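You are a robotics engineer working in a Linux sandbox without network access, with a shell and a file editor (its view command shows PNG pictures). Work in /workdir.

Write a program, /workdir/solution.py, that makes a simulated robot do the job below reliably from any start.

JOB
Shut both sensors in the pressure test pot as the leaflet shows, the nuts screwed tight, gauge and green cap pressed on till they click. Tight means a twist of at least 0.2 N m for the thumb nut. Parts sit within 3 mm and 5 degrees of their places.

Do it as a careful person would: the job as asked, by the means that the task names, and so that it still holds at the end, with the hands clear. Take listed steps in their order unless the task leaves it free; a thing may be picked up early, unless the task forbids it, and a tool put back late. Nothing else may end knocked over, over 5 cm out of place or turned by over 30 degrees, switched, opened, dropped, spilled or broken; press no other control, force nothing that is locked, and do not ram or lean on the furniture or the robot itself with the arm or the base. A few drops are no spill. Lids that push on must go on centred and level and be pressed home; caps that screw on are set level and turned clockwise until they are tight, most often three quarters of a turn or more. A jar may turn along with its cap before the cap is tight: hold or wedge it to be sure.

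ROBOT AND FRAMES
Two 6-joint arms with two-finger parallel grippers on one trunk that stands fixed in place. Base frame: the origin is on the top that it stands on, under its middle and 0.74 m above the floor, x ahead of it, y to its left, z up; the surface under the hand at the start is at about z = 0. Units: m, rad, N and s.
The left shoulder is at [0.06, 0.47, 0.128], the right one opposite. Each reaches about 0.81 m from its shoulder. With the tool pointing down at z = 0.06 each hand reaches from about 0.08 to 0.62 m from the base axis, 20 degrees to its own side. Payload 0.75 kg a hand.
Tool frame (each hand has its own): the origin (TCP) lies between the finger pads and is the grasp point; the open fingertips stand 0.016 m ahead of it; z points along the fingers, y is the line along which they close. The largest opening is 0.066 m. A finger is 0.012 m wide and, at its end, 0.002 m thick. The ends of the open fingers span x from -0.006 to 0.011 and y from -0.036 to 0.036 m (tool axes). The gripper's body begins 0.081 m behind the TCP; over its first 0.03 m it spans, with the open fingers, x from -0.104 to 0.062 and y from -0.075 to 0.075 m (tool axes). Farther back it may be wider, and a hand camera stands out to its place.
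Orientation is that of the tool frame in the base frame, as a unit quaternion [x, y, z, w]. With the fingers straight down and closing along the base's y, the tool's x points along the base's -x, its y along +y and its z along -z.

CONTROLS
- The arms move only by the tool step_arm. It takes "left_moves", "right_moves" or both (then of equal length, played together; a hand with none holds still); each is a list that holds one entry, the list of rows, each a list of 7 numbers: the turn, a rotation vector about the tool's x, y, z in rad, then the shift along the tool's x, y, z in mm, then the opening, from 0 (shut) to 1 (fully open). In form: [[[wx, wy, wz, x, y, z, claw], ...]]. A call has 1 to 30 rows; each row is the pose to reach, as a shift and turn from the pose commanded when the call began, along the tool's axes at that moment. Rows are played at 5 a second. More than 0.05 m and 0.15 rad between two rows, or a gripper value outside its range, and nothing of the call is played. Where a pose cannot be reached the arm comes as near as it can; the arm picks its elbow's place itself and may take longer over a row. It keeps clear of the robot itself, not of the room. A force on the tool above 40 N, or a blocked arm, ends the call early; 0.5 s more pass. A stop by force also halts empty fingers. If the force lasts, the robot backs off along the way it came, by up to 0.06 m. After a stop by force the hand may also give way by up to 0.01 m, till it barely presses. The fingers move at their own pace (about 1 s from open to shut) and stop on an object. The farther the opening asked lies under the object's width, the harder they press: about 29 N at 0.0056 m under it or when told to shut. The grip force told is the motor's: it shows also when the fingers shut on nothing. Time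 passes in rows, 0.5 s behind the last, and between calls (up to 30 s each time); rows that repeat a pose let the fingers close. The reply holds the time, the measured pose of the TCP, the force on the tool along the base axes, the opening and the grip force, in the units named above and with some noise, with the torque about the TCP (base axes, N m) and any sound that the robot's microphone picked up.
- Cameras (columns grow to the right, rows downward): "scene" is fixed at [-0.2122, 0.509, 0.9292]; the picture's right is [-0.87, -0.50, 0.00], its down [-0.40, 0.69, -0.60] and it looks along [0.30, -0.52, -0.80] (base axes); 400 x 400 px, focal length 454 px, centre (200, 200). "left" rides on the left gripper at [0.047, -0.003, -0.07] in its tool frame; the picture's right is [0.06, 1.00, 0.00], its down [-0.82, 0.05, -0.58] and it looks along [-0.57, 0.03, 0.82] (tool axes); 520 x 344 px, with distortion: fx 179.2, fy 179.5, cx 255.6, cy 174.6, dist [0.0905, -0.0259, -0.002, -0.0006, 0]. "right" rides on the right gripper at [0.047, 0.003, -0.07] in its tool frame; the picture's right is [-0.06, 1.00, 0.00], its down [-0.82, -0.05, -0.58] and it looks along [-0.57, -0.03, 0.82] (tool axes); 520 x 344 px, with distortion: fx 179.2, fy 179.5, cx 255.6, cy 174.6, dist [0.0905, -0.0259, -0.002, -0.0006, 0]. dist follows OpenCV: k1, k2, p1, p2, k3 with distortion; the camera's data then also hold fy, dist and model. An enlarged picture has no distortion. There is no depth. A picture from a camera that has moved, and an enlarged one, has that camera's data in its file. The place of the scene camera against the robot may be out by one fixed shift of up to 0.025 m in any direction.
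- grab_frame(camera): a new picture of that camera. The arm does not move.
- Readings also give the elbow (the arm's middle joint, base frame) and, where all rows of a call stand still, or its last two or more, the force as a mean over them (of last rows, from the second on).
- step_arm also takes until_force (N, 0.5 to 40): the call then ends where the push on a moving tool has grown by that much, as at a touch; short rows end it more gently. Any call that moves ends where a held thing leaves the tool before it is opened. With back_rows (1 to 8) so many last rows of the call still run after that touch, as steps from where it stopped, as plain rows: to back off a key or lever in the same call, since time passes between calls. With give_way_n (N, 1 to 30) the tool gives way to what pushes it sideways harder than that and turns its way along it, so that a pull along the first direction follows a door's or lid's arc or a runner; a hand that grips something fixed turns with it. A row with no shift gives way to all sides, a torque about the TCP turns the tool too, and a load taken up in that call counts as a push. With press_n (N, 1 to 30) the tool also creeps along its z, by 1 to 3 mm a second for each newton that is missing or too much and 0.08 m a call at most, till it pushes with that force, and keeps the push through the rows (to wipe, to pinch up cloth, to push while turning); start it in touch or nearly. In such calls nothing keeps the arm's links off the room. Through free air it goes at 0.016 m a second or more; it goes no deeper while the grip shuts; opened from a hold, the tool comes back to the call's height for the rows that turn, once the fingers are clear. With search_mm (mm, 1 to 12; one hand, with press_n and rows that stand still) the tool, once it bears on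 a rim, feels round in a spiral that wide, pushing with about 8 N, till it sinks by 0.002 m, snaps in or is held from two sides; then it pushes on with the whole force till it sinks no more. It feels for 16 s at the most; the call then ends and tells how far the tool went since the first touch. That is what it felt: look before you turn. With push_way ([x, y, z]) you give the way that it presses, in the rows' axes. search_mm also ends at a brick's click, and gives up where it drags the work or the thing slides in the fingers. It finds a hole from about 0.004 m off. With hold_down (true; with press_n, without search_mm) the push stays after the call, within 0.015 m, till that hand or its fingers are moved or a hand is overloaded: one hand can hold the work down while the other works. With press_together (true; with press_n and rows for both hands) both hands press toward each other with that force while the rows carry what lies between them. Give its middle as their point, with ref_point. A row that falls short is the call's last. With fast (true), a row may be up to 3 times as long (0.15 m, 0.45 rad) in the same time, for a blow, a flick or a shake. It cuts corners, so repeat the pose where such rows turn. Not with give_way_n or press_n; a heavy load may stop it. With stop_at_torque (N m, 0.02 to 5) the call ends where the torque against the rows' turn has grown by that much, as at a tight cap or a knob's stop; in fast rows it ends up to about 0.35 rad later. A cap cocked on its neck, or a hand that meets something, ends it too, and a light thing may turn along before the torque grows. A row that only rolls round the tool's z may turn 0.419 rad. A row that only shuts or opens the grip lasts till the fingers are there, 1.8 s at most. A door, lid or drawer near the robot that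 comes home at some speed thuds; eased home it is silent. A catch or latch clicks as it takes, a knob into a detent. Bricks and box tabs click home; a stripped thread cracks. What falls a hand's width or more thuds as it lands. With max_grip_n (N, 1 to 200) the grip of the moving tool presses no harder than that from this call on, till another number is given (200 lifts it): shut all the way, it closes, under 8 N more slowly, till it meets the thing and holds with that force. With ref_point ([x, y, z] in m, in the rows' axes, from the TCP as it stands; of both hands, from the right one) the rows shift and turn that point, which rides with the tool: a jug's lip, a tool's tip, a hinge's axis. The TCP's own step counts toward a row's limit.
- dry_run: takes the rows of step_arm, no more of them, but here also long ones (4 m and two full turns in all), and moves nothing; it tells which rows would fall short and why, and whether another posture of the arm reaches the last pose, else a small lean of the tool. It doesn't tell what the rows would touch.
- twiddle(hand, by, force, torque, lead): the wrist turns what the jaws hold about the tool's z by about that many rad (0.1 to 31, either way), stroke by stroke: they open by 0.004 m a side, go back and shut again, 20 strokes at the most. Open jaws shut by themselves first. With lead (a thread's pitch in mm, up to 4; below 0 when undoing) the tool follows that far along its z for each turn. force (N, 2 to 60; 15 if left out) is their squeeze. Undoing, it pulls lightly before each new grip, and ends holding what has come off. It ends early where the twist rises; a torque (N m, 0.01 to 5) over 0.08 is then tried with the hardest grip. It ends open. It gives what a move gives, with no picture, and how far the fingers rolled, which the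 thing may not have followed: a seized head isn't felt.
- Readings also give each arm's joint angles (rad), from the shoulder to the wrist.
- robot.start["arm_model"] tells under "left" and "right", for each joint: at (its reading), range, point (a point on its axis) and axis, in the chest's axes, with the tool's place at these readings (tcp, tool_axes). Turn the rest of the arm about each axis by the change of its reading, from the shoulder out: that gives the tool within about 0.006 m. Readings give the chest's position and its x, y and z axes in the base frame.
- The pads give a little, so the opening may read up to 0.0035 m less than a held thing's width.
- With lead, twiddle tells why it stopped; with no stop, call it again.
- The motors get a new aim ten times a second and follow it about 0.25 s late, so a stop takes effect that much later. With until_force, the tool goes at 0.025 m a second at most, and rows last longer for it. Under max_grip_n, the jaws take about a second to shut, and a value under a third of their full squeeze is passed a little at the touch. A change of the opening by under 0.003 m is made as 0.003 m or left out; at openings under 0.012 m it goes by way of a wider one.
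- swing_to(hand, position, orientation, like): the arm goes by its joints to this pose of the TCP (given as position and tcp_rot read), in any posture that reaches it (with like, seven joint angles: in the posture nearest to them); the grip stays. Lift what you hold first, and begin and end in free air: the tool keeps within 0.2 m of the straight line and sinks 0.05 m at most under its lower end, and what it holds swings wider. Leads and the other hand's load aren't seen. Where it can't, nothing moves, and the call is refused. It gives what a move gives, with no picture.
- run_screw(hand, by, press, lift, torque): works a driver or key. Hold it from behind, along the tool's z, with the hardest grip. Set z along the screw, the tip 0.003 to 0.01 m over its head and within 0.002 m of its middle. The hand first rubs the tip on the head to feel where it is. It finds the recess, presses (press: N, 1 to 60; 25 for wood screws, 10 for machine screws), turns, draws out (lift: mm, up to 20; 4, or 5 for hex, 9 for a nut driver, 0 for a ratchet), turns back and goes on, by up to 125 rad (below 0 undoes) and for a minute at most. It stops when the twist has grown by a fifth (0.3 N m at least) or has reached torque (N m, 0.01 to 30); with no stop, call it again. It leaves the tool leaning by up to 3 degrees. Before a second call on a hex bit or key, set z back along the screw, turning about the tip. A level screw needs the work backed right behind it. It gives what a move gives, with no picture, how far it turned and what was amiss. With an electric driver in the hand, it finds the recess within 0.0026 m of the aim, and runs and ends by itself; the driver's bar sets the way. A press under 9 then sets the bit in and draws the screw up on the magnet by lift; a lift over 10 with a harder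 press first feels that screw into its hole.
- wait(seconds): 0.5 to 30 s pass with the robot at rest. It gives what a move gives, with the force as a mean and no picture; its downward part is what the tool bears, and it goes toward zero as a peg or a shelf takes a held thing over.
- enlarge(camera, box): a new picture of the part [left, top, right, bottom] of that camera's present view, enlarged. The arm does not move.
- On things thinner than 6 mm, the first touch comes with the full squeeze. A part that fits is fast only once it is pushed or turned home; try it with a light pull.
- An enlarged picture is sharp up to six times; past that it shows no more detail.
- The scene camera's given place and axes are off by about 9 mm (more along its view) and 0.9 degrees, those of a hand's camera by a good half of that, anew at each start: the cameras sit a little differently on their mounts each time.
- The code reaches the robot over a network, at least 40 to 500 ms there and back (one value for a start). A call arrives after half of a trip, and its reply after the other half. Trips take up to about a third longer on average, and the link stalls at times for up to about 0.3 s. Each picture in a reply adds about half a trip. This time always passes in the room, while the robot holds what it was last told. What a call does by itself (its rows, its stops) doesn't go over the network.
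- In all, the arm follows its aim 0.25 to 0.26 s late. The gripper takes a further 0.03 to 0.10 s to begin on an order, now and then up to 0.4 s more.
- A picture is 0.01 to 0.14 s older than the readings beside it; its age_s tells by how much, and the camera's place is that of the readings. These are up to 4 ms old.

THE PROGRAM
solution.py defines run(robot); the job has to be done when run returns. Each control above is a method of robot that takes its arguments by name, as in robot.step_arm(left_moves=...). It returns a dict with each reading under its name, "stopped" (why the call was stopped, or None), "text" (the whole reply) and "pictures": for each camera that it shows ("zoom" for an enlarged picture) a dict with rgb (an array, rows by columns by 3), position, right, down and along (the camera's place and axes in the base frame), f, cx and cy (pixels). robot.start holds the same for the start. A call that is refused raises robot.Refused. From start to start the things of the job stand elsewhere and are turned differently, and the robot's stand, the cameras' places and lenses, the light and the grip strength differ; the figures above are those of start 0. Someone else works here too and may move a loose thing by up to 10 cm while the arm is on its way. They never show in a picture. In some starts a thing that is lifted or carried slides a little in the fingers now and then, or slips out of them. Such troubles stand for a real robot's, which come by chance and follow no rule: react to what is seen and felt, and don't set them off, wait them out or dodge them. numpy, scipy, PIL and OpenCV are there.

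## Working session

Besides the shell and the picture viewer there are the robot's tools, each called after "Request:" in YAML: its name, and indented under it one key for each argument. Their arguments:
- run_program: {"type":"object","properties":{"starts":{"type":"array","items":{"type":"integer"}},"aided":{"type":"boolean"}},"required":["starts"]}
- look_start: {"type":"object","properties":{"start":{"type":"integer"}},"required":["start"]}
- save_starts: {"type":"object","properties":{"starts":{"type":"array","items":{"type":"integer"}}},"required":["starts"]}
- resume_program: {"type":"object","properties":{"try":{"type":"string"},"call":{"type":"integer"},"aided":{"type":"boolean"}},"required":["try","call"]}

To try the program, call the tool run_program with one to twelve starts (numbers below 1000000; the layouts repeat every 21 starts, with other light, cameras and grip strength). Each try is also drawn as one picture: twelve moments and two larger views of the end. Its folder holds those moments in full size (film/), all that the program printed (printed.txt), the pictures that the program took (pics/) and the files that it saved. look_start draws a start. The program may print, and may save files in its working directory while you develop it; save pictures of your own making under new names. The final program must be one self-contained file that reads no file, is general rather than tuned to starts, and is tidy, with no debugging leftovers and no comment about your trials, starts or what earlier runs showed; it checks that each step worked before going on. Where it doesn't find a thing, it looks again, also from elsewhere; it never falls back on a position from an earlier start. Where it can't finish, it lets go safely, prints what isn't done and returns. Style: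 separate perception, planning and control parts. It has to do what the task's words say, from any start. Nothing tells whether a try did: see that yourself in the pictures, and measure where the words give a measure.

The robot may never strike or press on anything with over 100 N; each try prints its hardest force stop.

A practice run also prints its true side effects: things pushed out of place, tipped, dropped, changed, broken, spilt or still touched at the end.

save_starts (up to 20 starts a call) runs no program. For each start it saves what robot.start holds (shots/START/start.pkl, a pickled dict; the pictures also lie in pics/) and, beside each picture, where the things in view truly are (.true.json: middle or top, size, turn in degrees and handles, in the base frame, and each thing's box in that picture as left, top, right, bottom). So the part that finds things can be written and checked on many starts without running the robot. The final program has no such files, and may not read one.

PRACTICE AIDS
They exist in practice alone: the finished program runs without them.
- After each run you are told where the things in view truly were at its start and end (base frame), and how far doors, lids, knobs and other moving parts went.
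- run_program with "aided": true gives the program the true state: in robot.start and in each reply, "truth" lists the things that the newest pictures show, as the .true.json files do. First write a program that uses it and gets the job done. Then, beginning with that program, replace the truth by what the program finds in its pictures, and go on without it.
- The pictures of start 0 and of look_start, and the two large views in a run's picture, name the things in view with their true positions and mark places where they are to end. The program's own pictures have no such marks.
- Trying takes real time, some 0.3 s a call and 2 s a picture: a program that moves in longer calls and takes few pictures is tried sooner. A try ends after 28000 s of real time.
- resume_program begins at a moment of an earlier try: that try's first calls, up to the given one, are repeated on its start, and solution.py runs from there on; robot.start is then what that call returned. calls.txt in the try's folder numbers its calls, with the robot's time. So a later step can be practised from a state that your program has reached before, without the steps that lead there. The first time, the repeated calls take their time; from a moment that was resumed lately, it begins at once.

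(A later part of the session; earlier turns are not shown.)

```bash
cd /workdir && cat src/g_job.py
```

```text
# ======================================================================
# The job: the leaflet's steps, each one checked before the next.
# ======================================================================

class Job:
    TRIES = 4
    NUT_OPENING = 33.0
    TWIST = 0.33

    def __init__(self, robot):
        self.belief = Belief(robot.start)
        self.eyes = Eyes(robot, self.belief)
        self.arms = {}
        self.arms.update({hand: Arm(robot, self.belief, hand, self.arms) for hand in HANDS})
        self.homes = dict(self.belief.joints)
        self.finder, self.origins, self.places = None, {}, {}
        self.steps = [('make room round the base', self.make_room, 'base')]
        self.steps += [('put in the ' + name, self.place, name) for name in list(SEATS)[:7]]
        for name in NUTS:
            self.steps += [('put on ' + name, self.place, name), ('run down ' + name, self.run_down, name)]
        self.steps += [('tighten ' + name, self.tighten, name) for name in NUTS * 2]
        self.steps += [('press on the ' + name, self.place, name) for name in ('gauge', 'cap')]

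    def do(self):
        self.survey()
        while self.steps:
            self.attempt(*self.steps[0][1:])
            self.steps.pop(0)

    def attempt(self, step, name):
        for left in reversed(range(self.TRIES)):
            try:
                return step(name)
            except Trouble as trouble:
                print('Trouble:', trouble)
                if not left:
                    raise
                self.recover(name)

    # ---- looking

    def visit(self, hand, target, *choices, reserved=(), **more):
        """Moves a hand to where its camera sees the target; tells whether there is such a place."""
        q = Room(self.belief, hand, reserved=reserved).viewpoint(np.array(target, float), *choices, **more)
        if q is not None:
            self.arms[hand].go(q)
            self.arms[hand].set_opening(OPEN)
        return q is not None

    def survey(self):
        for hand, arm in self.arms.items():
            arm.anchor()
            self.eyes.measure_fingers(hand)
        self.finder, views = Finder(self.belief, self.eyes), []
        for hand, side in zip(HANDS, (1, -1)):
            for target, distance, elevation, swing in (((150, 230, 0), 340, 72, 0), ((200, 200, 0), 330, 60, -45),
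                                                       ((120, 200, 0), 330, 80, 50), ((200, 0, 30), 330, 55, 0)):
                if self.visit(hand, np.multiply(target, (1, side, 1)), [distance, distance + 40], [elevation],
                              turns=[side * swing]):
                    views.append(self.eyes.view(hand))
                    self.finder.take_stock(views[-1])
                    if len(views) % 2 == 0:
                        self.finder.review(views)
        views.append(self.eyes.view('scene'))
        self.finder.take_stock(views[-1], [])
        self.finder.place_leaflet(views)
        self.eyes.denied.clear()
        self.search(STOCK)

    def search(self, names, near=(150, 0)):
        """Looks over the table, beginning near a spot, until each of these parts has been seen twice."""
        belief = self.belief
        spots = sorted(itertools.product((20, 160, 300), (-400, -260, -110, 110, 260, 400)),
                       key=lambda spot: length(np.subtract(spot, near)))
        for look in range(len(spots) + 8):
            missing = self.finder.missing(names)
            if not missing or not spots:
                break
            guessed = [name for name in missing if name in belief.parts]
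            spot = belief.where(guessed[look % len(guessed)])[:2, 3] if guessed and look % 3 < 2 else spots.pop(0)
            hand = HANDS[int(spot[1] < 0)]
            turns = np.roll((0, 35, -35, 70, -70), -look)
            if not belief.carried_by(hand) and self.visit(hand, (*spot, 0), (270, 310, 360), (85, 75, 62), turns=turns):
                self.finder.take_stock(self.eyes.view(hand), names)
        lost = [name for name in names if name not in belief.parts]
        if lost:
            raise Trouble('the %s is not to be found' % ', '.join(lost))

    def make_way(self, worker, work=()):
        """Parks the other hand where it sees the pot from the side and is clear of the worker at these poses."""
        belief, hand = self.belief, other_than(worker)
        postures = [q for q in (belief.joints_for(worker, T) for T in work) if q is not None]
        reserved = [body for q in postures for body in belief.arm_bodies(worker, q)]
        if not self.visit(hand, apply(belief.where('base'), (0, 0, 70)), (300, 340, 400, 470), (33, 42, 55),
                          reserved=reserved):
            self.arms[hand].go(self.homes[hand])

    def sees(self, *names, first=HANDS[0]):
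        """Looks with both hands' cameras and tells whether they show these parts."""
        return set(names) <= self.eyes.look(first, *names) | self.eyes.look(other_than(first), *names)

    def loose_parts(self):
        return [name for name in STOCK if name in self.belief.parts and self.belief.parents[name] is None]

    # ---- taking a part

    def refind(self, name):
        """Makes sure of this part, and of the loose parts that pictures have denied."""
        doubtful = [other for other in self.loose_parts() if other in self.eyes.denied]
        for other in doubtful:
            self.finder.distrust(other)
        self.search(sorted({name, *doubtful}, key=STOCK.index), self.belief.where(name)[:2, 3])

    def make_room(self, name):
        """Draws the empty base by a rod away from the robot's mast, if no hand would fit in at the inlet."""
        belief = self.belief
        self.refind(name)
        T = belief.where(name)
        short = min(35.0, 126 - length(apply(T, INLET)[:2]))
        place = pose(short * unit(T[:3, 3] * (1, 1, 0))) @ T
        plan = plan_transfer(belief, name, place, ON_TABLE) if short > 8 and has_room(belief, name, place, 10) else None
        if plan is None:
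            return
        arm = self.grip(name, plan, ON_TABLE)
        belief.attach(name, None)
        drawn = place @ inverse(T)
        arm.glide(drawn @ arm.tool, 2.0, free=False)
        arm.relax()
        self.release(arm, name, drawn @ self.origins[name], None)
        if not self.sees(name, first=arm.hand):
            raise Trouble('the %s is not where it was drawn' % name)

    def fetch(self, name):
        """Picks the part up with the hand that can place it; if none can, it is first set down where one can."""
        belief, seat = self.belief, SEATS[name]
        self.refind(name)
        plan = plan_transfer(belief, name, belief.where('base') @ seat.place, seat)
        if plan is None:
            relay = plan_relay(belief, name, belief.where('base') @ seat.place, seat) if name != 'gauge' else None
            if relay is not None:
                self.set_down(self.pick(name, relay, ON_TABLE), name, relay[2])
                plan = plan_transfer(belief, name, belief.where('base') @ seat.place, seat)
        if plan is None:
            raise Trouble('no hand can bring the %s to its place' % name)
        self.places[name] = inverse(belief.where('base')) @ plan[2]
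        self.pick(name, plan, seat)

    def grip(self, name, plan, seat):
        """Shuts the fingers on a part as planned, and gives the arm that holds it."""
        belief, handling, (hand, grasp, place) = self.belief, HANDLING[kind_of(name)], plan
        arm = self.arms[hand]
        self.make_way(hand, [shift(z=height) @ T @ grasp for T, heights in (
            (belief.where(name), (0, 60)), (place, (0, seat.rise))) for height in heights])
        arm.go(arm.joints_for(shift(z=handling.headroom) @ belief.where(name) @ grasp, afresh=True))
        arm.set_opening(handling.opening)
        for height in (26, 0):
            if name not in self.eyes.look(hand, name):
                raise Trouble('the %s is not where it was' % name)
            T = shift(z=height) @ belief.where(name) @ grasp
            arm.glide(shift(z=8) @ T)
            arm.settle(T, 1.0 if height == 0 else 3.0)
        arm.set_opening(0.0, max_grip_n=200)
        if not -4.5 < arm.width - handling.width < 2.5:
            raise Trouble('the fingers missed the %s' % name)
        self.origins[name] = belief.where(name)
        belief.attach(name, hand)
        aside = apply(belief.mean[name] @ grasp, FINGERTIP)[1]
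        belief.mean[name] = shift(y=-aside) @ belief.mean[name]
        belief.loosen(name, spread(2, 0.7))
        return arm

    def pick(self, name, plan, seat):
        arm = self.grip(name, plan, seat)
        arm.glide(shift(z=32) @ arm.tool)
        if not self.holds(arm, name):
            raise Trouble('the %s is not in the hand' % name)
        return arm

    def holds(self, arm, name):
        return arm.width > max(1.0, HANDLING[kind_of(name)].width - 5) and name in self.eyes.look(arm.hand, name)

    # ---- placing a part

    def aim(self, name, place, height):
        """The tool's pose with the held part this high over its place."""
        return self.belief.where('base') @ shift(z=height) @ place @ inverse(self.belief.mean[name])

    def offset(self, name):
        """Where the part is against its place."""
        return self.belief.between('base', name)[:3, 3] - SEATS[name].place[:3, 3]

    def inspect(self, arm, name):
        """Measures the held part against the pot."""
        self.belief.loosen(name, spread(0.3, 0.15))
        if not self.sees(name, 'base', first=arm.hand):
            raise Trouble('the %s is not seen over the pot' % name)

    def place(self, name):
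        """Brings a part from where it is to its place in the pot."""
        seat = SEATS[name]
        if self.is_lodged(name):
            self.tamp(name)
        if self.is_seated(name) and not seat.clicks:
            return
        if self.belief.parents[name] not in HANDS:
            self.fetch(name)
        arm = self.arms[self.belief.parents[name]]
        place = self.carry_over(arm, name)
        arm.settle(self.aim(name, place, self.offset(name)[2]), 1.5)
        arm.glide(self.aim(name, place, seat.rim + (12 if name == 'lower seal' else 7)), 7.0)
        if name == 'lower seal':
            self.hook_on(arm, name, place)
        else:
            self.insert(arm, name, place)
        if seat.clicks:
            self.press_home(arm, name, place)
        self.release(arm, name, shift(z=seat.rest) @ place)
        if not self.sees(name, 'base', first=arm.hand):
            raise Trouble('the %s is not seen in its place' % name)
        if self.is_lodged(name):
            self.tamp(name)
        if not self.is_seated(name):
            raise Trouble('the %s is not in its place' % name)

    def carry_over(self, arm, name):
        """Carries the held part over its place, minding how it has slid in the fingers. Gives its pose to be."""
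        belief, seat = self.belief, SEATS[name]
        for there in (False, True):
            planned = belief.where('base') @ self.places[name]
            place = plan_placing(belief, name, planned, seat)
            if place is None and kind_of(name) not in ('sensor', 'gauge'):
                self.set_down(arm, name, self.origins[name])
                raise Trouble('the %s has to be gripped anew' % name)
            turned = place is not None and not np.allclose(place, planned)
            if turned:
                self.places[name] = inverse(belief.where('base')) @ place
                self.make_way(arm.hand, [self.aim(name, self.places[name], height) for height in (0, seat.rise)])
            if turned or not there:
                arm.go(arm.joints_for(self.aim(name, self.places[name], seat.rise), afresh=True))
                self.inspect(arm, name)
        return self.places[name]

    def set_down(self, arm, name, place):
        """Sets the held part down outside the pot."""
        arm.go(arm.joints_for(shift(z=30) @ place @ inverse(self.belief.mean[name]), afresh=True))
        if not self.holds(arm, name):
            raise Trouble('the %s is not in the hand' % name)
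        T = place @ inverse(self.belief.mean[name])
        arm.glide(shift(z=12) @ T, 5.0)
        arm.settle(shift(z=5) @ T, 2.0)
        arm.glide(T, 2.0, free=False)
        self.release(arm, name, place, None)
        self.eyes.look(arm.hand, name)

    def is_seated(self, name):
        if name not in self.belief.parts or self.belief.parents[name] != 'base':
            return False
        offset, tilt = self.offset(name), tilt_of(self.belief.between('base', name))
        tilt_allowed = 3.0 if name in ('lower seal', 'barrel', 'lid') else 4.5 if name != 'cap' else 8.0
        return length(offset[:2]) < 2.5 and offset[2] < SEATS[name].rest + 2.5 and tilt < tilt_allowed * DEG

    def is_lodged(self, name):
        """Whether a seal sits askew on its seat."""
        return ('seal' in name and name in self.belief.parts and self.belief.parents[name] == 'base'
                and not self.is_seated(name) and length(self.offset(name)[:2]) < 4.5 and self.offset(name)[2] < 10.5)

    def tamp(self, name):
        """Presses a lodged seal down with the shut fingertips."""
        belief, seat = self.belief, SEATS[name]
        plan = plan_tamping(belief, name)
        if plan is None:
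            raise Trouble('no hand can press the %s down' % name)
        arm, spot = self.arms[plan[0]], plan[1]
        self.make_way(arm.hand, [belief.where('base') @ shift(z=height) @ spot for height in (0, seat.rise)])
        arm.go(arm.joints_for(belief.where('base') @ shift(z=seat.rise) @ spot, afresh=True))
        arm.set_opening(0.0, max_grip_n=15)
        self.sees('base', first=arm.hand)
        arm.glide(belief.where('base') @ shift(z=28) @ spot, 7.0)
        self.sees('base', first=arm.hand)
        arm.settle(belief.where('base') @ shift(z=20) @ spot, 0.8)
        arm.glide(belief.where('base') @ spot, 2.5, free=False)
        arm.push(belief.where('base') @ spot, 6, FINGERTIP)
        arm.relax()
        arm.glide(shift(z=40) @ arm.tool, free=False)
        belief.put(name, seat.place, spread(2, 1.5), 'base')
        if not self.sees(name, 'base', first=arm.hand):
            raise Trouble('the %s is not seen in its place' % name)

    def hook_on(self, arm, name, place):
        """A finger does not fit between ring and boss, so the far side is hooked on and the near side let fall."""
        drop, grasp = SEATS[name].drop, inverse(self.belief.mean[name])
        near = unit(apply(place @ grasp, FINGERTIP) * (1, 1, 0))
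        hooked = place @ SEATS[name].tipping(grasp)
        arm.settle(self.aim(name, hooked, 23), 1.0)
        self.inspect(arm, name)
        arm.settle(self.aim(name, hooked, 21), 0.8)
        arm.glide(self.aim(name, hooked, drop + 3), 3.0, free=False)
        arm.glide(self.aim(name, pose(0.8 * near) @ hooked, drop), 2.0, free=False)

    def insert(self, arm, name, place):
        """Pecks until the part goes past the rim of its seat, then lowers it as far as it goes without force."""
        seat, bias = SEATS[name], np.zeros(3)
        depth = min(seat.rim - seat.drop, 3.5)
        for peck in range(24):
            if peck % 2 == 0:
                if peck:
                    arm.glide(shift(z=6) @ arm.tool, free=False)
                self.inspect(arm, name)
                arm.settle(self.aim(name, place, seat.rim + 3), 1.0)
            arm.approach(self.aim(name, pose(bias) @ place, seat.rim + 0.5), 4.0, free=False)
            if self.offset(name)[2] < seat.rim - 0.55 * depth:
                break
            bias -= 0.3 * self.offset(name) * (1, 1, 0)
        else:
            raise Trouble('the %s does not go in' % name)
        if self.offset(name)[2] > seat.drop + 1:
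            arm.glide(self.aim(name, place, seat.drop - 0.5), 3.0, free=False)
        self.inspect(arm, name)
        if self.offset(name)[2] > seat.drop + 2.5:
            raise Trouble('the %s is not down' % name)

    def press_home(self, arm, name, place):
        """Presses harder and harder, easing off in between, until the part clicks."""
        arm.heard = ''
        for force in (8, 13, 17, 20, 8, 22, 8, 24):
            clicked = 'snap' in arm.heard or 'click' in arm.heard
            arm.push(self.aim(name, place, max(0.0, self.offset(name)[2] - 2)), 12 if clicked else force,
                     self.belief.mean[name][:3, 3])
            if clicked:
                break
        arm.relax()
        if 'snap' not in arm.heard and 'click' not in arm.heard:
            raise Trouble('the %s did not click' % name)

    def release(self, arm, name, place, parent='base'):
        arm.set_opening(HANDLING[kind_of(name)].loose)
        self.belief.put(name, place, spread(2, 1.5) if parent else spread((0.2, 0.2, 3), (3, 3, 0.4)), parent)
        arm.glide(shift(z=HANDLING[kind_of(name)].headroom - 15) @ arm.tool, free=False)

    # ---- screwing the nuts down

    def gap_under(self, name):
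        return self.belief.between('lid', name)[2, 3] - LID_TOP

    def on_nut(self, hand, name, roll=None):
        """The tool's pose upright on the nut, with the wrist at this roll."""
        belief = self.belief
        T = pose(belief.where(name)[:3, 3], belief.where('base')[:3, :3]) @ shift(z=4.5 + FINGERTIP[2]) @ DOWN
        if roll is None:
            return T
        q = belief.joints_for(hand, T)
        if q is None:
            raise Trouble('the %s hand cannot reach the %s' % (hand, name))
        return belief.tool_at(hand, belief.chains[hand].rolled(q, roll))

    def take_station(self, name):
        """Brings the hand that can turn the nut farthest in one stroke over it. Gives its arm and that span."""
        belief = self.belief
        options = []
        for hand in HANDS:
            room = Room(belief, hand, ignore=(name, other_than(hand)))
            low, high, strain = room.sweep(self.on_nut(hand, name), self.NUT_OPENING, 35)
            if high - low > 0.8 and strain < np.inf:
                options.append((high - low - strain - length(belief.between(name, hand)[:2, 3]) / 250, hand, low, high))
        if not options:
            raise Trouble('no hand can turn the %s' % name)
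        _, hand, low, high = max(options)
        arm = self.arms[hand]
        self.make_way(hand, [self.on_nut(hand, name, roll) for roll in np.linspace(low, high, 8)])
        arm.go(arm.joints_for(shift(z=35) @ self.on_nut(hand, name, low), afresh=True))
        arm.set_opening(self.NUT_OPENING)
        if not self.sees(name, 'base', first=hand):
            raise Trouble('the %s is not on its rod' % name)
        arm.glide(shift(z=8) @ self.on_nut(hand, name, low))
        return arm, low, high

    def stroke(self, arm, name, low, angle, pace, **limits):
        """Winds the wrist back, grips the nut and turns it clockwise. Tells whether the twist stopped that."""
        belief = self.belief
        if arm.wound > low + 0.05:
            arm.roll(low - arm.wound)
        arm.settle(self.on_nut(arm.hand, name, low), 1.2)
        arm.opening = 0.0
        arm.roll(angle, pace, **limits)
        stop, turned, width = arm.stop, arm.wound - low, arm.width
        arm.set_opening(self.NUT_OPENING)
        if not 19 < width < 27:
            raise Trouble('the fingers missed the %s' % name)
        belief.mean[name] = shift(z=-min(turned / (2 * np.pi), max(0.0, self.gap_under(name)))) @ belief.mean[name]
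        belief.loosen(name, spread(0.2, (0.1, 0.1, 0.2)))
        belief.loosen('base', spread((0, 0, 1), (1, 1, 0)))
        if 'base' not in self.eyes.look(other_than(arm.hand), 'base', name):
            self.eyes.look(arm.hand, 'base', name)
        return 'torque' in stop or 'twist' in stop

    def run_down(self, name):
        """Stops short of the lid: one nut that bears on it alone would lever it up."""
        arm, low, high = self.take_station(name)
        for _ in range(int(50 / (high - low))):
            if self.gap_under(name) < 1.2:
                return arm.glide(shift(z=35) @ arm.tool, free=False)
            angle = min(high - low, 2 * np.pi * (self.gap_under(name) - 0.8))
            self.stroke(arm, name, low, angle, 0.41, stop_at_torque=0.15, max_grip_n=12)
        raise Trouble('the %s does not run down' % name)

    def tighten(self, name):
        arm, low, high = self.take_station(name)
        angle = min(high - low, 2.7)
        for _ in range(int(20 / angle)):
            stalled = self.stroke(arm, name, low, angle, 0.15, stop_at_torque=self.TWIST, max_grip_n=200)
            if stalled and self.gap_under(name) < 1.0:
                return arm.glide(shift(z=35) @ arm.tool, free=False)
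        raise Trouble('the %s does not get tight' % name)

    # ---- when something has gone wrong

    def back_off(self, arm, name=None):
        """Lifts a hand straight out of the work; a part that it no longer holds is forgotten."""
        belief = self.belief
        arm.relax()
        for held in belief.carried_by(arm.hand):
            if not self.holds(arm, held):
                belief.attach(held, None)
        if not belief.carried_by(arm.hand) and arm.opening < 1:
            arm.set_opening(HANDLING[kind_of(name)].loose if name else OPEN)
        for _ in range(8):
            if Room(belief, arm.hand).gaps(arm.joints, arm.width).min() > 10 and belief.where(arm.hand)[2, 3] > 60:
                break
            arm.glide(shift(z=25) @ arm.tool, free=False)

    def recover(self, name):
        """Gets the hands clear and finds out where the part is now."""
        belief = self.belief
        for arm in self.arms.values():
            self.back_off(arm, name)
        if name in belief.parts and belief.parents[name] in HANDS:
            return
        if name in belief.parts and belief.parents[name] == 'base' and self.sees(name, 'base'):
            return
        near = belief.where(name)[:2, 3]
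        belief.parts.pop(name, None)
        self.search([name], near)

    def retire(self):
        """Sets down what a hand still holds, and takes the hands away."""
        belief = self.belief
        for hand, arm in self.arms.items():
            try:
                self.back_off(arm)
                for name in belief.carried_by(hand):
                    self.set_down(arm, name, self.origins[name])
                arm.go(self.homes[hand])
            except Trouble as trouble:
                print('Trouble:', trouble)


def run(robot):
    job = Job(robot)
    try:
        job.do()
    except (Trouble, robot.Refused) as trouble:
        print('Giving up:', trouble)
    job.retire()
    print('Not done: ' + ', '.join(step[0] for step in job.steps) if job.steps else 'The pot is shut.')
```

```bash
cd /workdir && cat src/e_planning.py src/f_control.py
```

```text
# ======================================================================
# Planning: grasps, viewpoints and paths that keep clear of everything.
# ======================================================================

DOWN = turn(y=np.pi)


class Trouble(Exception):
    """A step cannot go on as planned."""


class Room:
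    """All that one arm has to keep clear of."""

    FAR = 40.0

    def __init__(self, belief, hand, ignore=(), reserved=()):
        self.belief, self.hand, self.chain = belief, hand, belief.chains[hand]
        carried = belief.carried_by(hand)
        self.load = [(belief.mean[name], belief.parts[name]) for name in carried]
        self.things = [(belief.where(name), shape) for name, shape in belief.parts.items()
                       if name not in carried and name not in ignore]
        self.robot = MAST + list(reserved)
        if other_than(hand) not in ignore:
            self.robot += belief.arm_bodies(other_than(hand))
        self.pedestal = belief.limbs(hand, self.chain.home)[0]
        self.no_go = pose(self.chain.shoulder * (1, 1, 0)), ARM_FOOT

    def gap(self, T, shape, bodies):
        gap = min(self.FAR, apply(T, shape.points)[:, 2].min())
        for B, body in bodies:
            gap = gap_between(T, shape, B, body, gap)
        return gap

    def gaps(self, q, opening):
        """The clearances of the fingers, of the rest of the arm, and of what the hand carries."""
        T, bodies = self.belief.tool_at(self.hand, q), self.things + self.robot
        fingers, palm = gripper(round(opening))
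        _, upper_arm, forearm = self.belief.limbs(self.hand, q)
        own = [self.pedestal, upper_arm]
        tips, body = (min(self.gap(T, shape, bodies + own), gap_between(self.chain.forward(q)[0], shape, *self.no_go, self.FAR))
                      for shape in (fingers, palm))
        load = min([self.gap(T @ held, shape, bodies + own) for held, shape in self.load], default=self.FAR)
        return np.array([tips, min(body, self.gap(*forearm, bodies)), load])

    def strain(self, q):
        """How awkward a posture is: near a joint's limit, stretched out, or with a straight wrist."""
        wrist = self.chain.forward(q)[2][4]
        stretch = length(wrist - self.chain.shoulder)
        margin = min(self.chain.margin(q), abs(q[4]) - 0.25)
        if margin < 0.1 or stretch > 597:
            return np.inf
        return max(0.0, 0.45 - margin) * 6 + (max(0.0, stretch - 530) / 35) ** 2

    def cost(self, T, opening, low, high, daring=0.0):
        """How bad it is to work between these heights over T; `daring` takes from the clearances that are due."""
        total = 0.0
        for height in np.linspace(low, high, 2 + int(high - low) // 60):
            q = self.belief.joints_for(self.hand, shift(z=height) @ T)
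            if q is None or self.strain(q) == np.inf:
                return np.inf
            fingers, arm, _ = self.gaps(q, opening)
            if fingers < 0.3 - daring or arm < 3 - daring:
                return np.inf
            total = max(total, self.strain(q) + max(0.0, 3 - fingers) + (max(0.0, 25 - arm) / 9) ** 2)
        return total

    def sweep(self, T, opening, rise):
        """The widest span of the wrist's roll through which the hand is clear at T, and the strain over T."""
        q, raised = (self.belief.joints_for(self.hand, shift(z=height) @ T) for height in (0, rise))
        if q is None or raised is None:
            return 0.0, 0.0, np.inf
        rolls = np.linspace(-2.7, 2.7, 19)
        clear = [np.all(self.gaps(self.chain.rolled(q, roll), opening)[:2] > (0.3, 12)) for roll in rolls]
        spans = [[roll for roll, _ in group] for free, group in itertools.groupby(zip(rolls, clear), lambda x: x[1]) if free]
        widest = max(spans, key=len, default=[0.0])
        return widest[0], widest[-1], max(self.strain(self.chain.rolled(posture, 0.0)) for posture in (q, raised))

    def is_clear(self, path, opening, needed):
        for a, b in zip(path, path[1:]):
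            count = int(np.abs(b - a) @ (500, 500, 400, 200, 250, 120) / 18) + 1
            for k in sorted(range(1, count + 1), key=lambda k: -(k & -k)):
                if np.any(self.gaps(a + (b - a) * k / count, opening) < needed):
                    return False
        return True

    def raised(self, q, height):
        """The posture with the tool lifted to this height, and drawn in as far as that takes."""
        T = self.belief.tool_at(self.hand, q)
        inward = unit((self.chain.shoulder - T[:3, 3]) * (1, 1, 0))
        for back in range(0, 200, 20):
            lifted = self.belief.joints_for(self.hand, pose(max(0, height - T[2, 3]) * UP + back * inward) @ T, q)
            if lifted is not None and self.strain(lifted) < 3:
                return lifted
        return q

    def route(self, goal, opening):
        """Joint waypoints to the goal: up, across and down, as low as is safe."""
        start = self.belief.joints[self.hand]
        ends = np.minimum(self.gaps(start, opening), self.gaps(goal, opening))
        if self.gaps(goal, opening).min() < 0:
            raise Trouble('the %s hand has no room where it has to go' % self.hand)
        lowest = min(self.belief.tool_at(self.hand, q)[2, 3] for q in (start, goal))
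        rng = np.random.default_rng(0)
        for margin in (24, 14, 7):
            needed = np.minimum(margin, ends - 2)
            for rise in (0, 30, 60, 90, 120, 160, 200, 250):
                path = [start, self.raised(start, lowest + rise), self.raised(goal, lowest + rise), goal]
                if self.is_clear(path, opening, needed):
                    return path[1:]
        for _ in range(60):
            first, last = (self.raised(q, rng.uniform(100, 330)) for q in (start, goal))
            via = first + (last - first) * rng.uniform(0, 1, 6)
            via[[1, 2, 4]] = self.chain.home[[1, 2, 4]] + rng.normal(0, 0.3, 3)
            path = [start, first, via, last, goal]
            if self.chain.margin(via) > 0.1 and self.is_clear(path, opening, needed):
                return path[1:]
        raise Trouble('the %s hand has no clear way' % self.hand)

    def viewpoint(self, target, distances, elevations, heading=None, turns=(0, 20, -20, 40, -40)):
        """A free posture from which the hand's camera sees the target; the first choices are preferred."""
        if heading is None:
            heading = bearing(target - self.chain.shoulder)
        eye = self.belief.mean[self.hand + ' camera'][:3, 3]
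        choices = sorted(itertools.product(*map(enumerate, (distances, elevations, turns))),
                         key=lambda choice: sum(rank for rank, _ in choice))
        for (_, distance), (_, elevation), (_, swing) in choices:
            way = heading + swing * DEG
            sight = compass(way) * np.cos(elevation * DEG) - UP * np.sin(elevation * DEG)
            T = pose(target - distance * sight) @ turn(z=way) @ DOWN @ turn(y=(elevation - 72) * DEG) @ pose(-eye)
            q = self.belief.joints_for(self.hand, T)
            if q is not None and self.strain(q) < 1 and self.gaps(q, OPEN).min() >= 30:
                return q
        return None


def fingers_down(way, lean):
    """The tool's pose with its fingertips at the origin, turned and leaning by so many degrees."""
    return turn(z=way * DEG) @ DOWN @ turn(y=lean * DEG) @ pose(-FINGERTIP)


class Handling:
    """How a kind of part is taken: the fingertips go to one of `points` and close along one of `bearings`."""

    def __init__(self, width, points, bearings=(0, 180), leans=(0, 15, -15, 22, -22, 30, -30, 38, -38), folds=24,
                 spare=14.0, slack=8.0, headroom=55.0):
        self.width, self.folds, self.headroom = width, folds, headroom
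        self.opening, self.loose = min(OPEN, width + spare), width + min(spare, slack)
        self.styles = sorted(
            (((lean / 15) ** 2 * 0.5 + (abs(wrap(way, 180)) / 15 if folds == 2 else 0),
              shift(*point) @ fingers_down(way, lean))
             for point, way, lean in itertools.product(points, bearings, leans)), key=lambda style: style[0])

    def spins(self):
        return [turn(z=2 * np.pi * k / self.folds) for k in range(self.folds)]


HANDLING = {
    'base': Handling(6.0, [RODS[0] + 50 * UP], range(0, 360, 30), (0,), folds=1, headroom=110),
    'lower seal': Handling(7.0, [(0, 49, 2.0)], leans=(-9,), folds=36),
    'cradle': Handling(7.2, [(0, 0, 14.5)], leans=(0, 3, -3, 17, -17), folds=2, spare=7.5, slack=5),
    'sensor': Handling(8.5, [(0, 0, 51)], (0, 180, 20, 200, -20, 160, 45, 225, -45, 135), folds=2, slack=4),
    'barrel': Handling(4.7, [(0, 47.65, 72)]),
    'upper seal': Handling(8.6, [(0, 49.7, 3.0)], leans=(0, 10, -10)),
    'lid': Handling(21.8, [(0, 0, 19)], range(0, 120, 20), folds=3),
    'nut': Handling(24.7, [(0, 0, 5)], [0]),
    'gauge': Handling(49.8, [(0, 0, 25)], [0]),
    'cap': Handling(13.4, [(0, 0, 7)], [0], (15, 20, -25, -30, 30, -35, 45, -45, -55), folds=36),
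}


class Seat:
    """A part's place in the pot's frame. It comes down from `rise` above it, may first touch at `rim`,
    and goes without force as far as `drop`. Let go, it stays at `rest`."""

    def __init__(self, place, rise, rim, drop=0.0, rest=0.0, clicks=False, tipped=0.0):
        self.place, self.rise, self.rim, self.drop, self.rest = place, rise, rim, drop, rest
        self.clicks, self.tipped = clicks, tipped
        self.lowest = 0.0 if clicks else drop + 0.5

    def tipping(self, grasp):
        """How the part is tipped about the fingertips as it comes down: its far side hangs lower."""
        grip = apply(grasp, FINGERTIP) * (1, 1, 0)
        return pose(grip) @ turn(*np.cross(unit(grip), UP) * self.tipped * DEG) @ pose(-grip)


NUTS = ['nut 1', 'nut 2', 'nut 3']
SEATS = {
    'lower seal': Seat(shift(z=14), 128, 12, 11.2, tipped=4.5),
    'cradle': Seat(shift(z=26), 116, 3),
    'sensor 1': Seat(shift(y=SLOT, z=33), 109, 13),
    'sensor 2': Seat(shift(y=-SLOT, z=33), 109, 13),
    'barrel': Seat(shift(z=20), 122, 6),
    'upper seal': Seat(shift(z=104.3), 38, 5.9, 3.8),
    'lid': Seat(shift(z=107.8), 35, 16.2),
    **{name: Seat(shift(*rod[:2], 121.0), 28, 9.0, 5.8, 6.0) for name, rod in zip(NUTS, RODS)},
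    'gauge': Seat(shift(z=132.0), 35, 10.8, 1.8, clicks=True),
    'cap': Seat(shift(*INLET[:2], 24.1), 25, 11, 7.5, clicks=True),
}
ON_TABLE = Seat(np.eye(4), 30, 0)


def plan_transfer(belief, name, place, seat, source=None):
    """The best hand, its pose against the part, and the part's pose at its place; or None."""
    handling, source = HANDLING[kind_of(name)], belief.where(name) if source is None else source
    spins, best, lowest = handling.spins(), None, np.inf
    for hand in HANDS:
        room = Room(belief, hand, ignore=(name, other_than(hand)))
        for awkwardness, style in handling.styles:
            if awkwardness >= lowest:
                break
            taking = [room.cost(source @ spin @ style, handling.opening, 0, 30) for spin in spins]
            if awkwardness + min(taking) >= lowest:
                continue
            putting = [room.cost(place @ spin @ seat.tipping(style) @ style, handling.loose, seat.lowest, seat.rise)
                       for spin in spins]
            for (first, cost), (last, more) in itertools.product(zip(spins, taking), zip(spins, putting)):
                roll = wrap(bearing((place @ last)[:3, 0]) - bearing((source @ first)[:3, 0]))
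                total = awkwardness + cost + more + 0.1 * abs(roll)
                if total < lowest:
                    best, lowest = (hand, first @ style, place @ last @ inverse(first)), total
    return best


def has_room(belief, name, T, margin):
    """Whether the part at T would be this far from the mast and from the other parts."""
    others = MAST + [(belief.where(other), shape) for other, shape in belief.parts.items() if other != name]
    return all(gap_between(T, belief.parts[name], *body, margin) >= margin for body in others)


def plan_relay(belief, name, place, seat):
    """A transfer to a free spot on the table from which the part can be brought to its place; or None."""
    spots = sorted((shift(x, y) for x in range(100, 380, 35) for y in range(-315, 350, 35)),
                   key=lambda spot: length(spot[:2, 3] - (220, 0)))
    free = [spot for margin in (60, 25) for spot in [spot for spot in spots if has_room(belief, name, spot, margin)][:6]]
    for spot, yaw in itertools.product(free, (0, 90, 45, 135)):
        if yaw == 0 or HANDLING[kind_of(name)].folds == 2:
            plan = plan_transfer(belief, name, spot @ turn(z=yaw * DEG), ON_TABLE)
            if plan and plan_transfer(belief, name, place, seat, plan[2]):
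                return plan
    return None


def plan_placing(belief, name, place, seat):
    """The best pose at its place for a part as it sits in the hand; or None."""
    handling, hand = HANDLING[kind_of(name)], belief.parents[name]
    room, grasp = Room(belief, hand, ignore=(other_than(hand),)), inverse(belief.mean[name])
    poses = [place @ spin for spin in handling.spins()]
    costs = [room.cost(T @ seat.tipping(grasp) @ grasp, handling.loose, seat.lowest, seat.rise, daring=3.0)
             + 2 * (T is not poses[0]) for T in poses]
    return poses[np.argmin(costs)] if min(costs) < np.inf else None


def plan_tamping(belief, name):
    """The best hand and its pose in the pot's frame to press a ring down, near the ring's highest side; or None."""
    seat, base = SEATS[name], belief.where('base')
    highest, top = bearing(-belief.between('base', name)[:3, 2]), SHAPES[name].high[2] + 1.5
    best, lowest = None, np.inf
    for hand in HANDS:
        room = Room(belief, hand, ignore=(name, other_than(hand)))
        for aside, way, lean in itertools.product((0, 15, -15, 30, -30), (0, 180, 90, 270), (0, 10, -10, 20, -20)):
            T = (seat.place @ turn(z=highest + aside * DEG) @ shift(49.5 if way % 180 else 52, 0, top)
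                 @ fingers_down(way, lean))
            awkwardness = (aside / 20) ** 2 + (lean / 15) ** 2
            if awkwardness < lowest:
                total = awkwardness + room.cost(base @ T, 0, 0, seat.rise)
                if total < lowest:
                    best, lowest = (hand, T), total
    return best


# ======================================================================
# Control: moving soft joints with friction to where they are wanted.
# ======================================================================

class Friction:
    """How far a joint's aim must lead the joint before it moves, either way. Learnt while moving."""

    SCATTER = 3e-3

    def __init__(self):
        self.state = np.c_[np.zeros(6), np.ones(6)]
        self.cov = np.tile(np.diag([0.005 ** 2, 0.35 ** 2]), (6, 1, 1))

    @staticmethod
    def usual(reach, ways):
        sag = np.array([0, -0.04 * reach, -6.0, 0, 0, 0])
        return (sag + ways * np.array([1.8, 7 + 0.022 * reach, 8.0, 3.5, 4.0, 3.0])) * 1e-3

    def lead(self, reach, ways):
        return self.state[:, 0] + self.state[:, 1] * self.usual(reach, ways)

    def forget(self, amount):
        self.cov[:, 0, 0] += amount ** 2
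        self.cov[:, 1, 1] += 0.02 ** 2

    def learn(self, reach, ways, shortfall):
        rows = np.c_[np.ones(6), self.usual(reach, ways)] * (ways != 0)[:, None]
        shared = np.einsum('jab,jb->ja', self.cov, rows)
        gain = shared / ((shared * rows).sum(axis=1) + self.SCATTER ** 2)[:, None]
        self.state += gain * shortfall[:, None]
        self.state = np.clip(self.state, (-0.012, 0.5), (0.012, 1.8))
        self.cov -= gain[:, :, None] * shared[:, None, :]


class Arm:
    """Drives one arm. Rows count from the commanded pose, so that pose is kept track of."""

    GIVE = np.array([23, 3.8, 4.2, 80, 27, 80]) * 1e-6  # rad for each N mm on a joint

    def __init__(self, robot, belief, hand, arms):
        self.robot, self.belief, self.hand, self.arms = robot, belief, hand, arms
        self.chain, self.friction = belief.chains[hand], Friction()
        self.command = self.chain.forward(self.joints)[0]
        self.opening, self.reply, self.heard, self.stop = OPEN, robot.start, '', ''

    @property
    def joints(self):
        return self.belief.joints[self.hand]

    @property
    def tool(self):
        return self.belief.where(self.hand)

    @property
    def width(self):
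        return self.belief.openings[self.hand]

    @property
    def wound(self):
        return self.chain.handed * self.joints[5]

    @property
    def bears(self):
        """Whether the tool rests on something."""
        return self.reply[self.hand + '_contact_force'][2] > 6.5

    def lead(self, q, ways=0):
        return self.friction.lead(self.reach(q), ways)

    def reach(self, q):
        return length((self.chain.forward(q)[0][:3, 3] - self.chain.shoulder)[:2])

    def joints_for(self, T, afresh=False):
        """The joints for a pose: near the present ones, or worked out afresh."""
        q = self.belief.joints_for(self.hand, T, None if afresh else self.joints)
        if q is None or self.chain.margin(q) < 0:
            raise Trouble('the %s hand cannot reach' % self.hand)
        return q

    def take(self, reply):
        self.reply = reply
        self.heard += str(reply.get('heard') or '')
        self.belief.sense(reply)

    def anchor(self):
        """Commands the present pose outright, after which the commanded pose is known."""
        T = self.chain.forward(self.joints + self.lead(self.joints))[0]
        try:
            self.take(self.robot.swing_to(
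                hand=self.hand, position=(T[:3, 3] / 1000).tolist(),
                orientation=Rotation.from_matrix(T[:3, :3]).as_quat().tolist(),
                like=np.insert(self.joints, 2, 0.0).tolist()))
        except self.robot.Refused:
            T = self.chain.forward(self.joints)[0]
        self.command = T

    def play(self, aims, **options):
        """Plays joint aims as rows; tells whether all of them ran."""
        poses = []
        for aim in aims:
            before = poses[-1] if poses else self.command
            step = step_of(inverse(before) @ self.chain.forward(aim)[0])
            count = int(max(length(step[:3]) / 0.14, length(step[3:]) / 47)) + 1
            poses += [before @ step_pose(step * (k + 1) / count) for k in range(count)]
        return self.play_poses(poses, **options)

    def play_poses(self, poses, **options):
        while poses:
            turned = [length(step_of(inverse(self.command) @ T)[:3]) > 2.8 for T in poses[:30]] + [True]
            batch, poses = poses[:turned.index(True)], poses[turned.index(True):]
            rows = [step_of(inverse(self.command) @ T).tolist() + [self.opening / OPEN] for T in batch]
            self.take(self.robot.step_arm(**{self.hand + '_moves': [rows]}, **options))
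            self.command, self.stop = batch[-1], self.reply['stopped'] or ''
            if self.stop:
                for arm in self.arms.values():
                    arm.anchor()
                return False
            if 'out of reach' in self.reply['text']:
                self.anchor()
                raise Trouble('the %s hand cannot reach' % self.hand)
        return True

    def follow(self, path, free=True):
        """Leads the joints along a path, each by its friction, and eases off at the end."""
        start, aims, ways, run = self.joints, [], np.zeros(6), np.zeros(6)
        for before, q in zip([start] + path[:-1], path):
            turned = (np.abs(q - before) > 1e-4) & (np.sign(q - before) != ways)
            ways, run = np.where(turned, np.sign(q - before), ways), np.where(turned, 0, run) + np.abs(q - before)
            aims += [q + self.lead(q, ways)] if aims else [before + self.lead(q, ways), q + self.lead(q, ways)]
        goal = path[-1]
        done = self.play(aims + [aims[-1], goal + self.lead(goal)])
        self.friction.forget(1e-3 + 4e-3 * min(1.0, length(goal - start)))
        if done and free and not self.bears:
            self.friction.learn(self.reach(goal), ways * (run > 4e-3), goal - self.joints)
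        return done

    def travel(self, waypoints, pace=35.0):
        """Goes by joint waypoints, easing in and out of each, at about `pace` mm a row."""
        path = []
        for a, b in zip([self.joints] + waypoints, waypoints):
            step = step_of(inverse(self.chain.forward(a)[0]) @ self.chain.forward(b)[0])
            count = int(1.4 * max(length(step[3:]), 270 * np.abs(b - a).max()) / pace) + 2
            if np.abs(b - a).max() > 1e-3:
                path += [a + (b - a) * (1 - np.cos(np.pi * k / count)) / 2 for k in range(1, count + 1)]
        if path and not self.follow(path):
            raise Trouble('the %s arm was stopped on its way' % self.hand)

    def go(self, goal, ignore=()):
        self.travel(Room(self.belief, self.hand, ignore).route(goal, self.width))

    def line(self, start, end, pace):
        """The joints along a straight line between two poses of the tool."""
        step = step_of(inverse(start) @ end)
        count = int(max(length(step[3:]), 200 * length(step[:3])) / pace) + 1
        return [self.joints_for(start @ step_pose(step * k / count)) for k in range(1, count + 1)]

    def glide(self, T, pace=10.0, free=True):
        return self.follow(self.line(self.tool, T, pace), free)

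    def approach(self, T, beyond=0.0, free=True):
        """Backs off and comes down to T, and on `beyond` it, dragging every joint the same way each time."""
        q = self.joints_for(T)
        rise = self.joints_for(shift(z=8) @ T) - q
        J = self.chain.forward(q)[1]
        ways = np.where(np.abs(rise) > 2e-3, np.sign(rise), np.where(T[2, :3] @ J[3:] < -50, -1, 1))
        back = ways * np.maximum(np.abs(rise), (6e-3, 10e-3, 8e-3, 7e-3, 8e-3, 10e-3))
        deeper = self.line(T, shift(z=-beyond) @ T, 3.0) if beyond else []
        return self.follow([q + back, q + back, q + back / 2, q] + deeper, free)

    def miss(self, T, point):
        """How far a point of the tool is from where it would be with the tool at T, and the angle between."""
        return apply(self.tool, point) - apply(T, point), length(step_of(inverse(T) @ self.tool)[:3])

    def settle(self, T, within, point=FINGERTIP):
        """Repeats the approach until the point is this near its aim sideways."""
        for _ in range(7):
            if not self.approach(T):
                raise Trouble('the %s arm was stopped' % self.hand)
            offset, angle = self.miss(T, point)
            if self.bears and offset[2] > 3:
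                raise Trouble('the %s hand meets something' % self.hand)
            if self.bears and offset[2] > -1 and length(offset[:2]) < 1 + within:
                self.relax()
                return True
            if length(offset[:2]) < within and abs(offset[2]) < 0.5 + 1.5 * within and angle < 0.004 + 0.006 * within:
                return True
        return False

    def push(self, T, force, point):
        """Aims at T and leans on from there, so that a point of the tool presses straight down."""
        q = self.joints_for(T)
        tool, J, _ = self.chain.forward(q)
        torques = J.T @ np.r_[np.cross(point, -tool[2, :3]), -tool[2, :3]] * force
        aim = q + self.lead(q, np.sign(self.joints_for(shift(z=-3) @ T) - q)) + self.GIVE * torques
        step = step_of(inverse(self.command) @ self.chain.forward(aim)[0])
        return self.play_poses([self.command @ step_pose(step * min(1, k / 4)) for k in range(1, 6)])

    def relax(self):
        """Stops pressing on whatever the tool touches."""
        self.play([self.joints + self.lead(self.joints)] * 2)

    def roll(self, angle, pace=0.41, about=(0, 0, 0), **options):
        """Lets the fingers reach their opening, then turns the tool about its axis or one beside it."""
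        count = int(abs(angle) / pace) + 1
        return self.play_poses([self.command @ pose(about) @ turn(z=angle * k / count) @ inverse(pose(about))
                                for k in range(count + 1)], **options)

    def set_opening(self, opening, **options):
        if opening != self.opening:
            self.opening = opening
            self.play_poses([self.command], **options)
```

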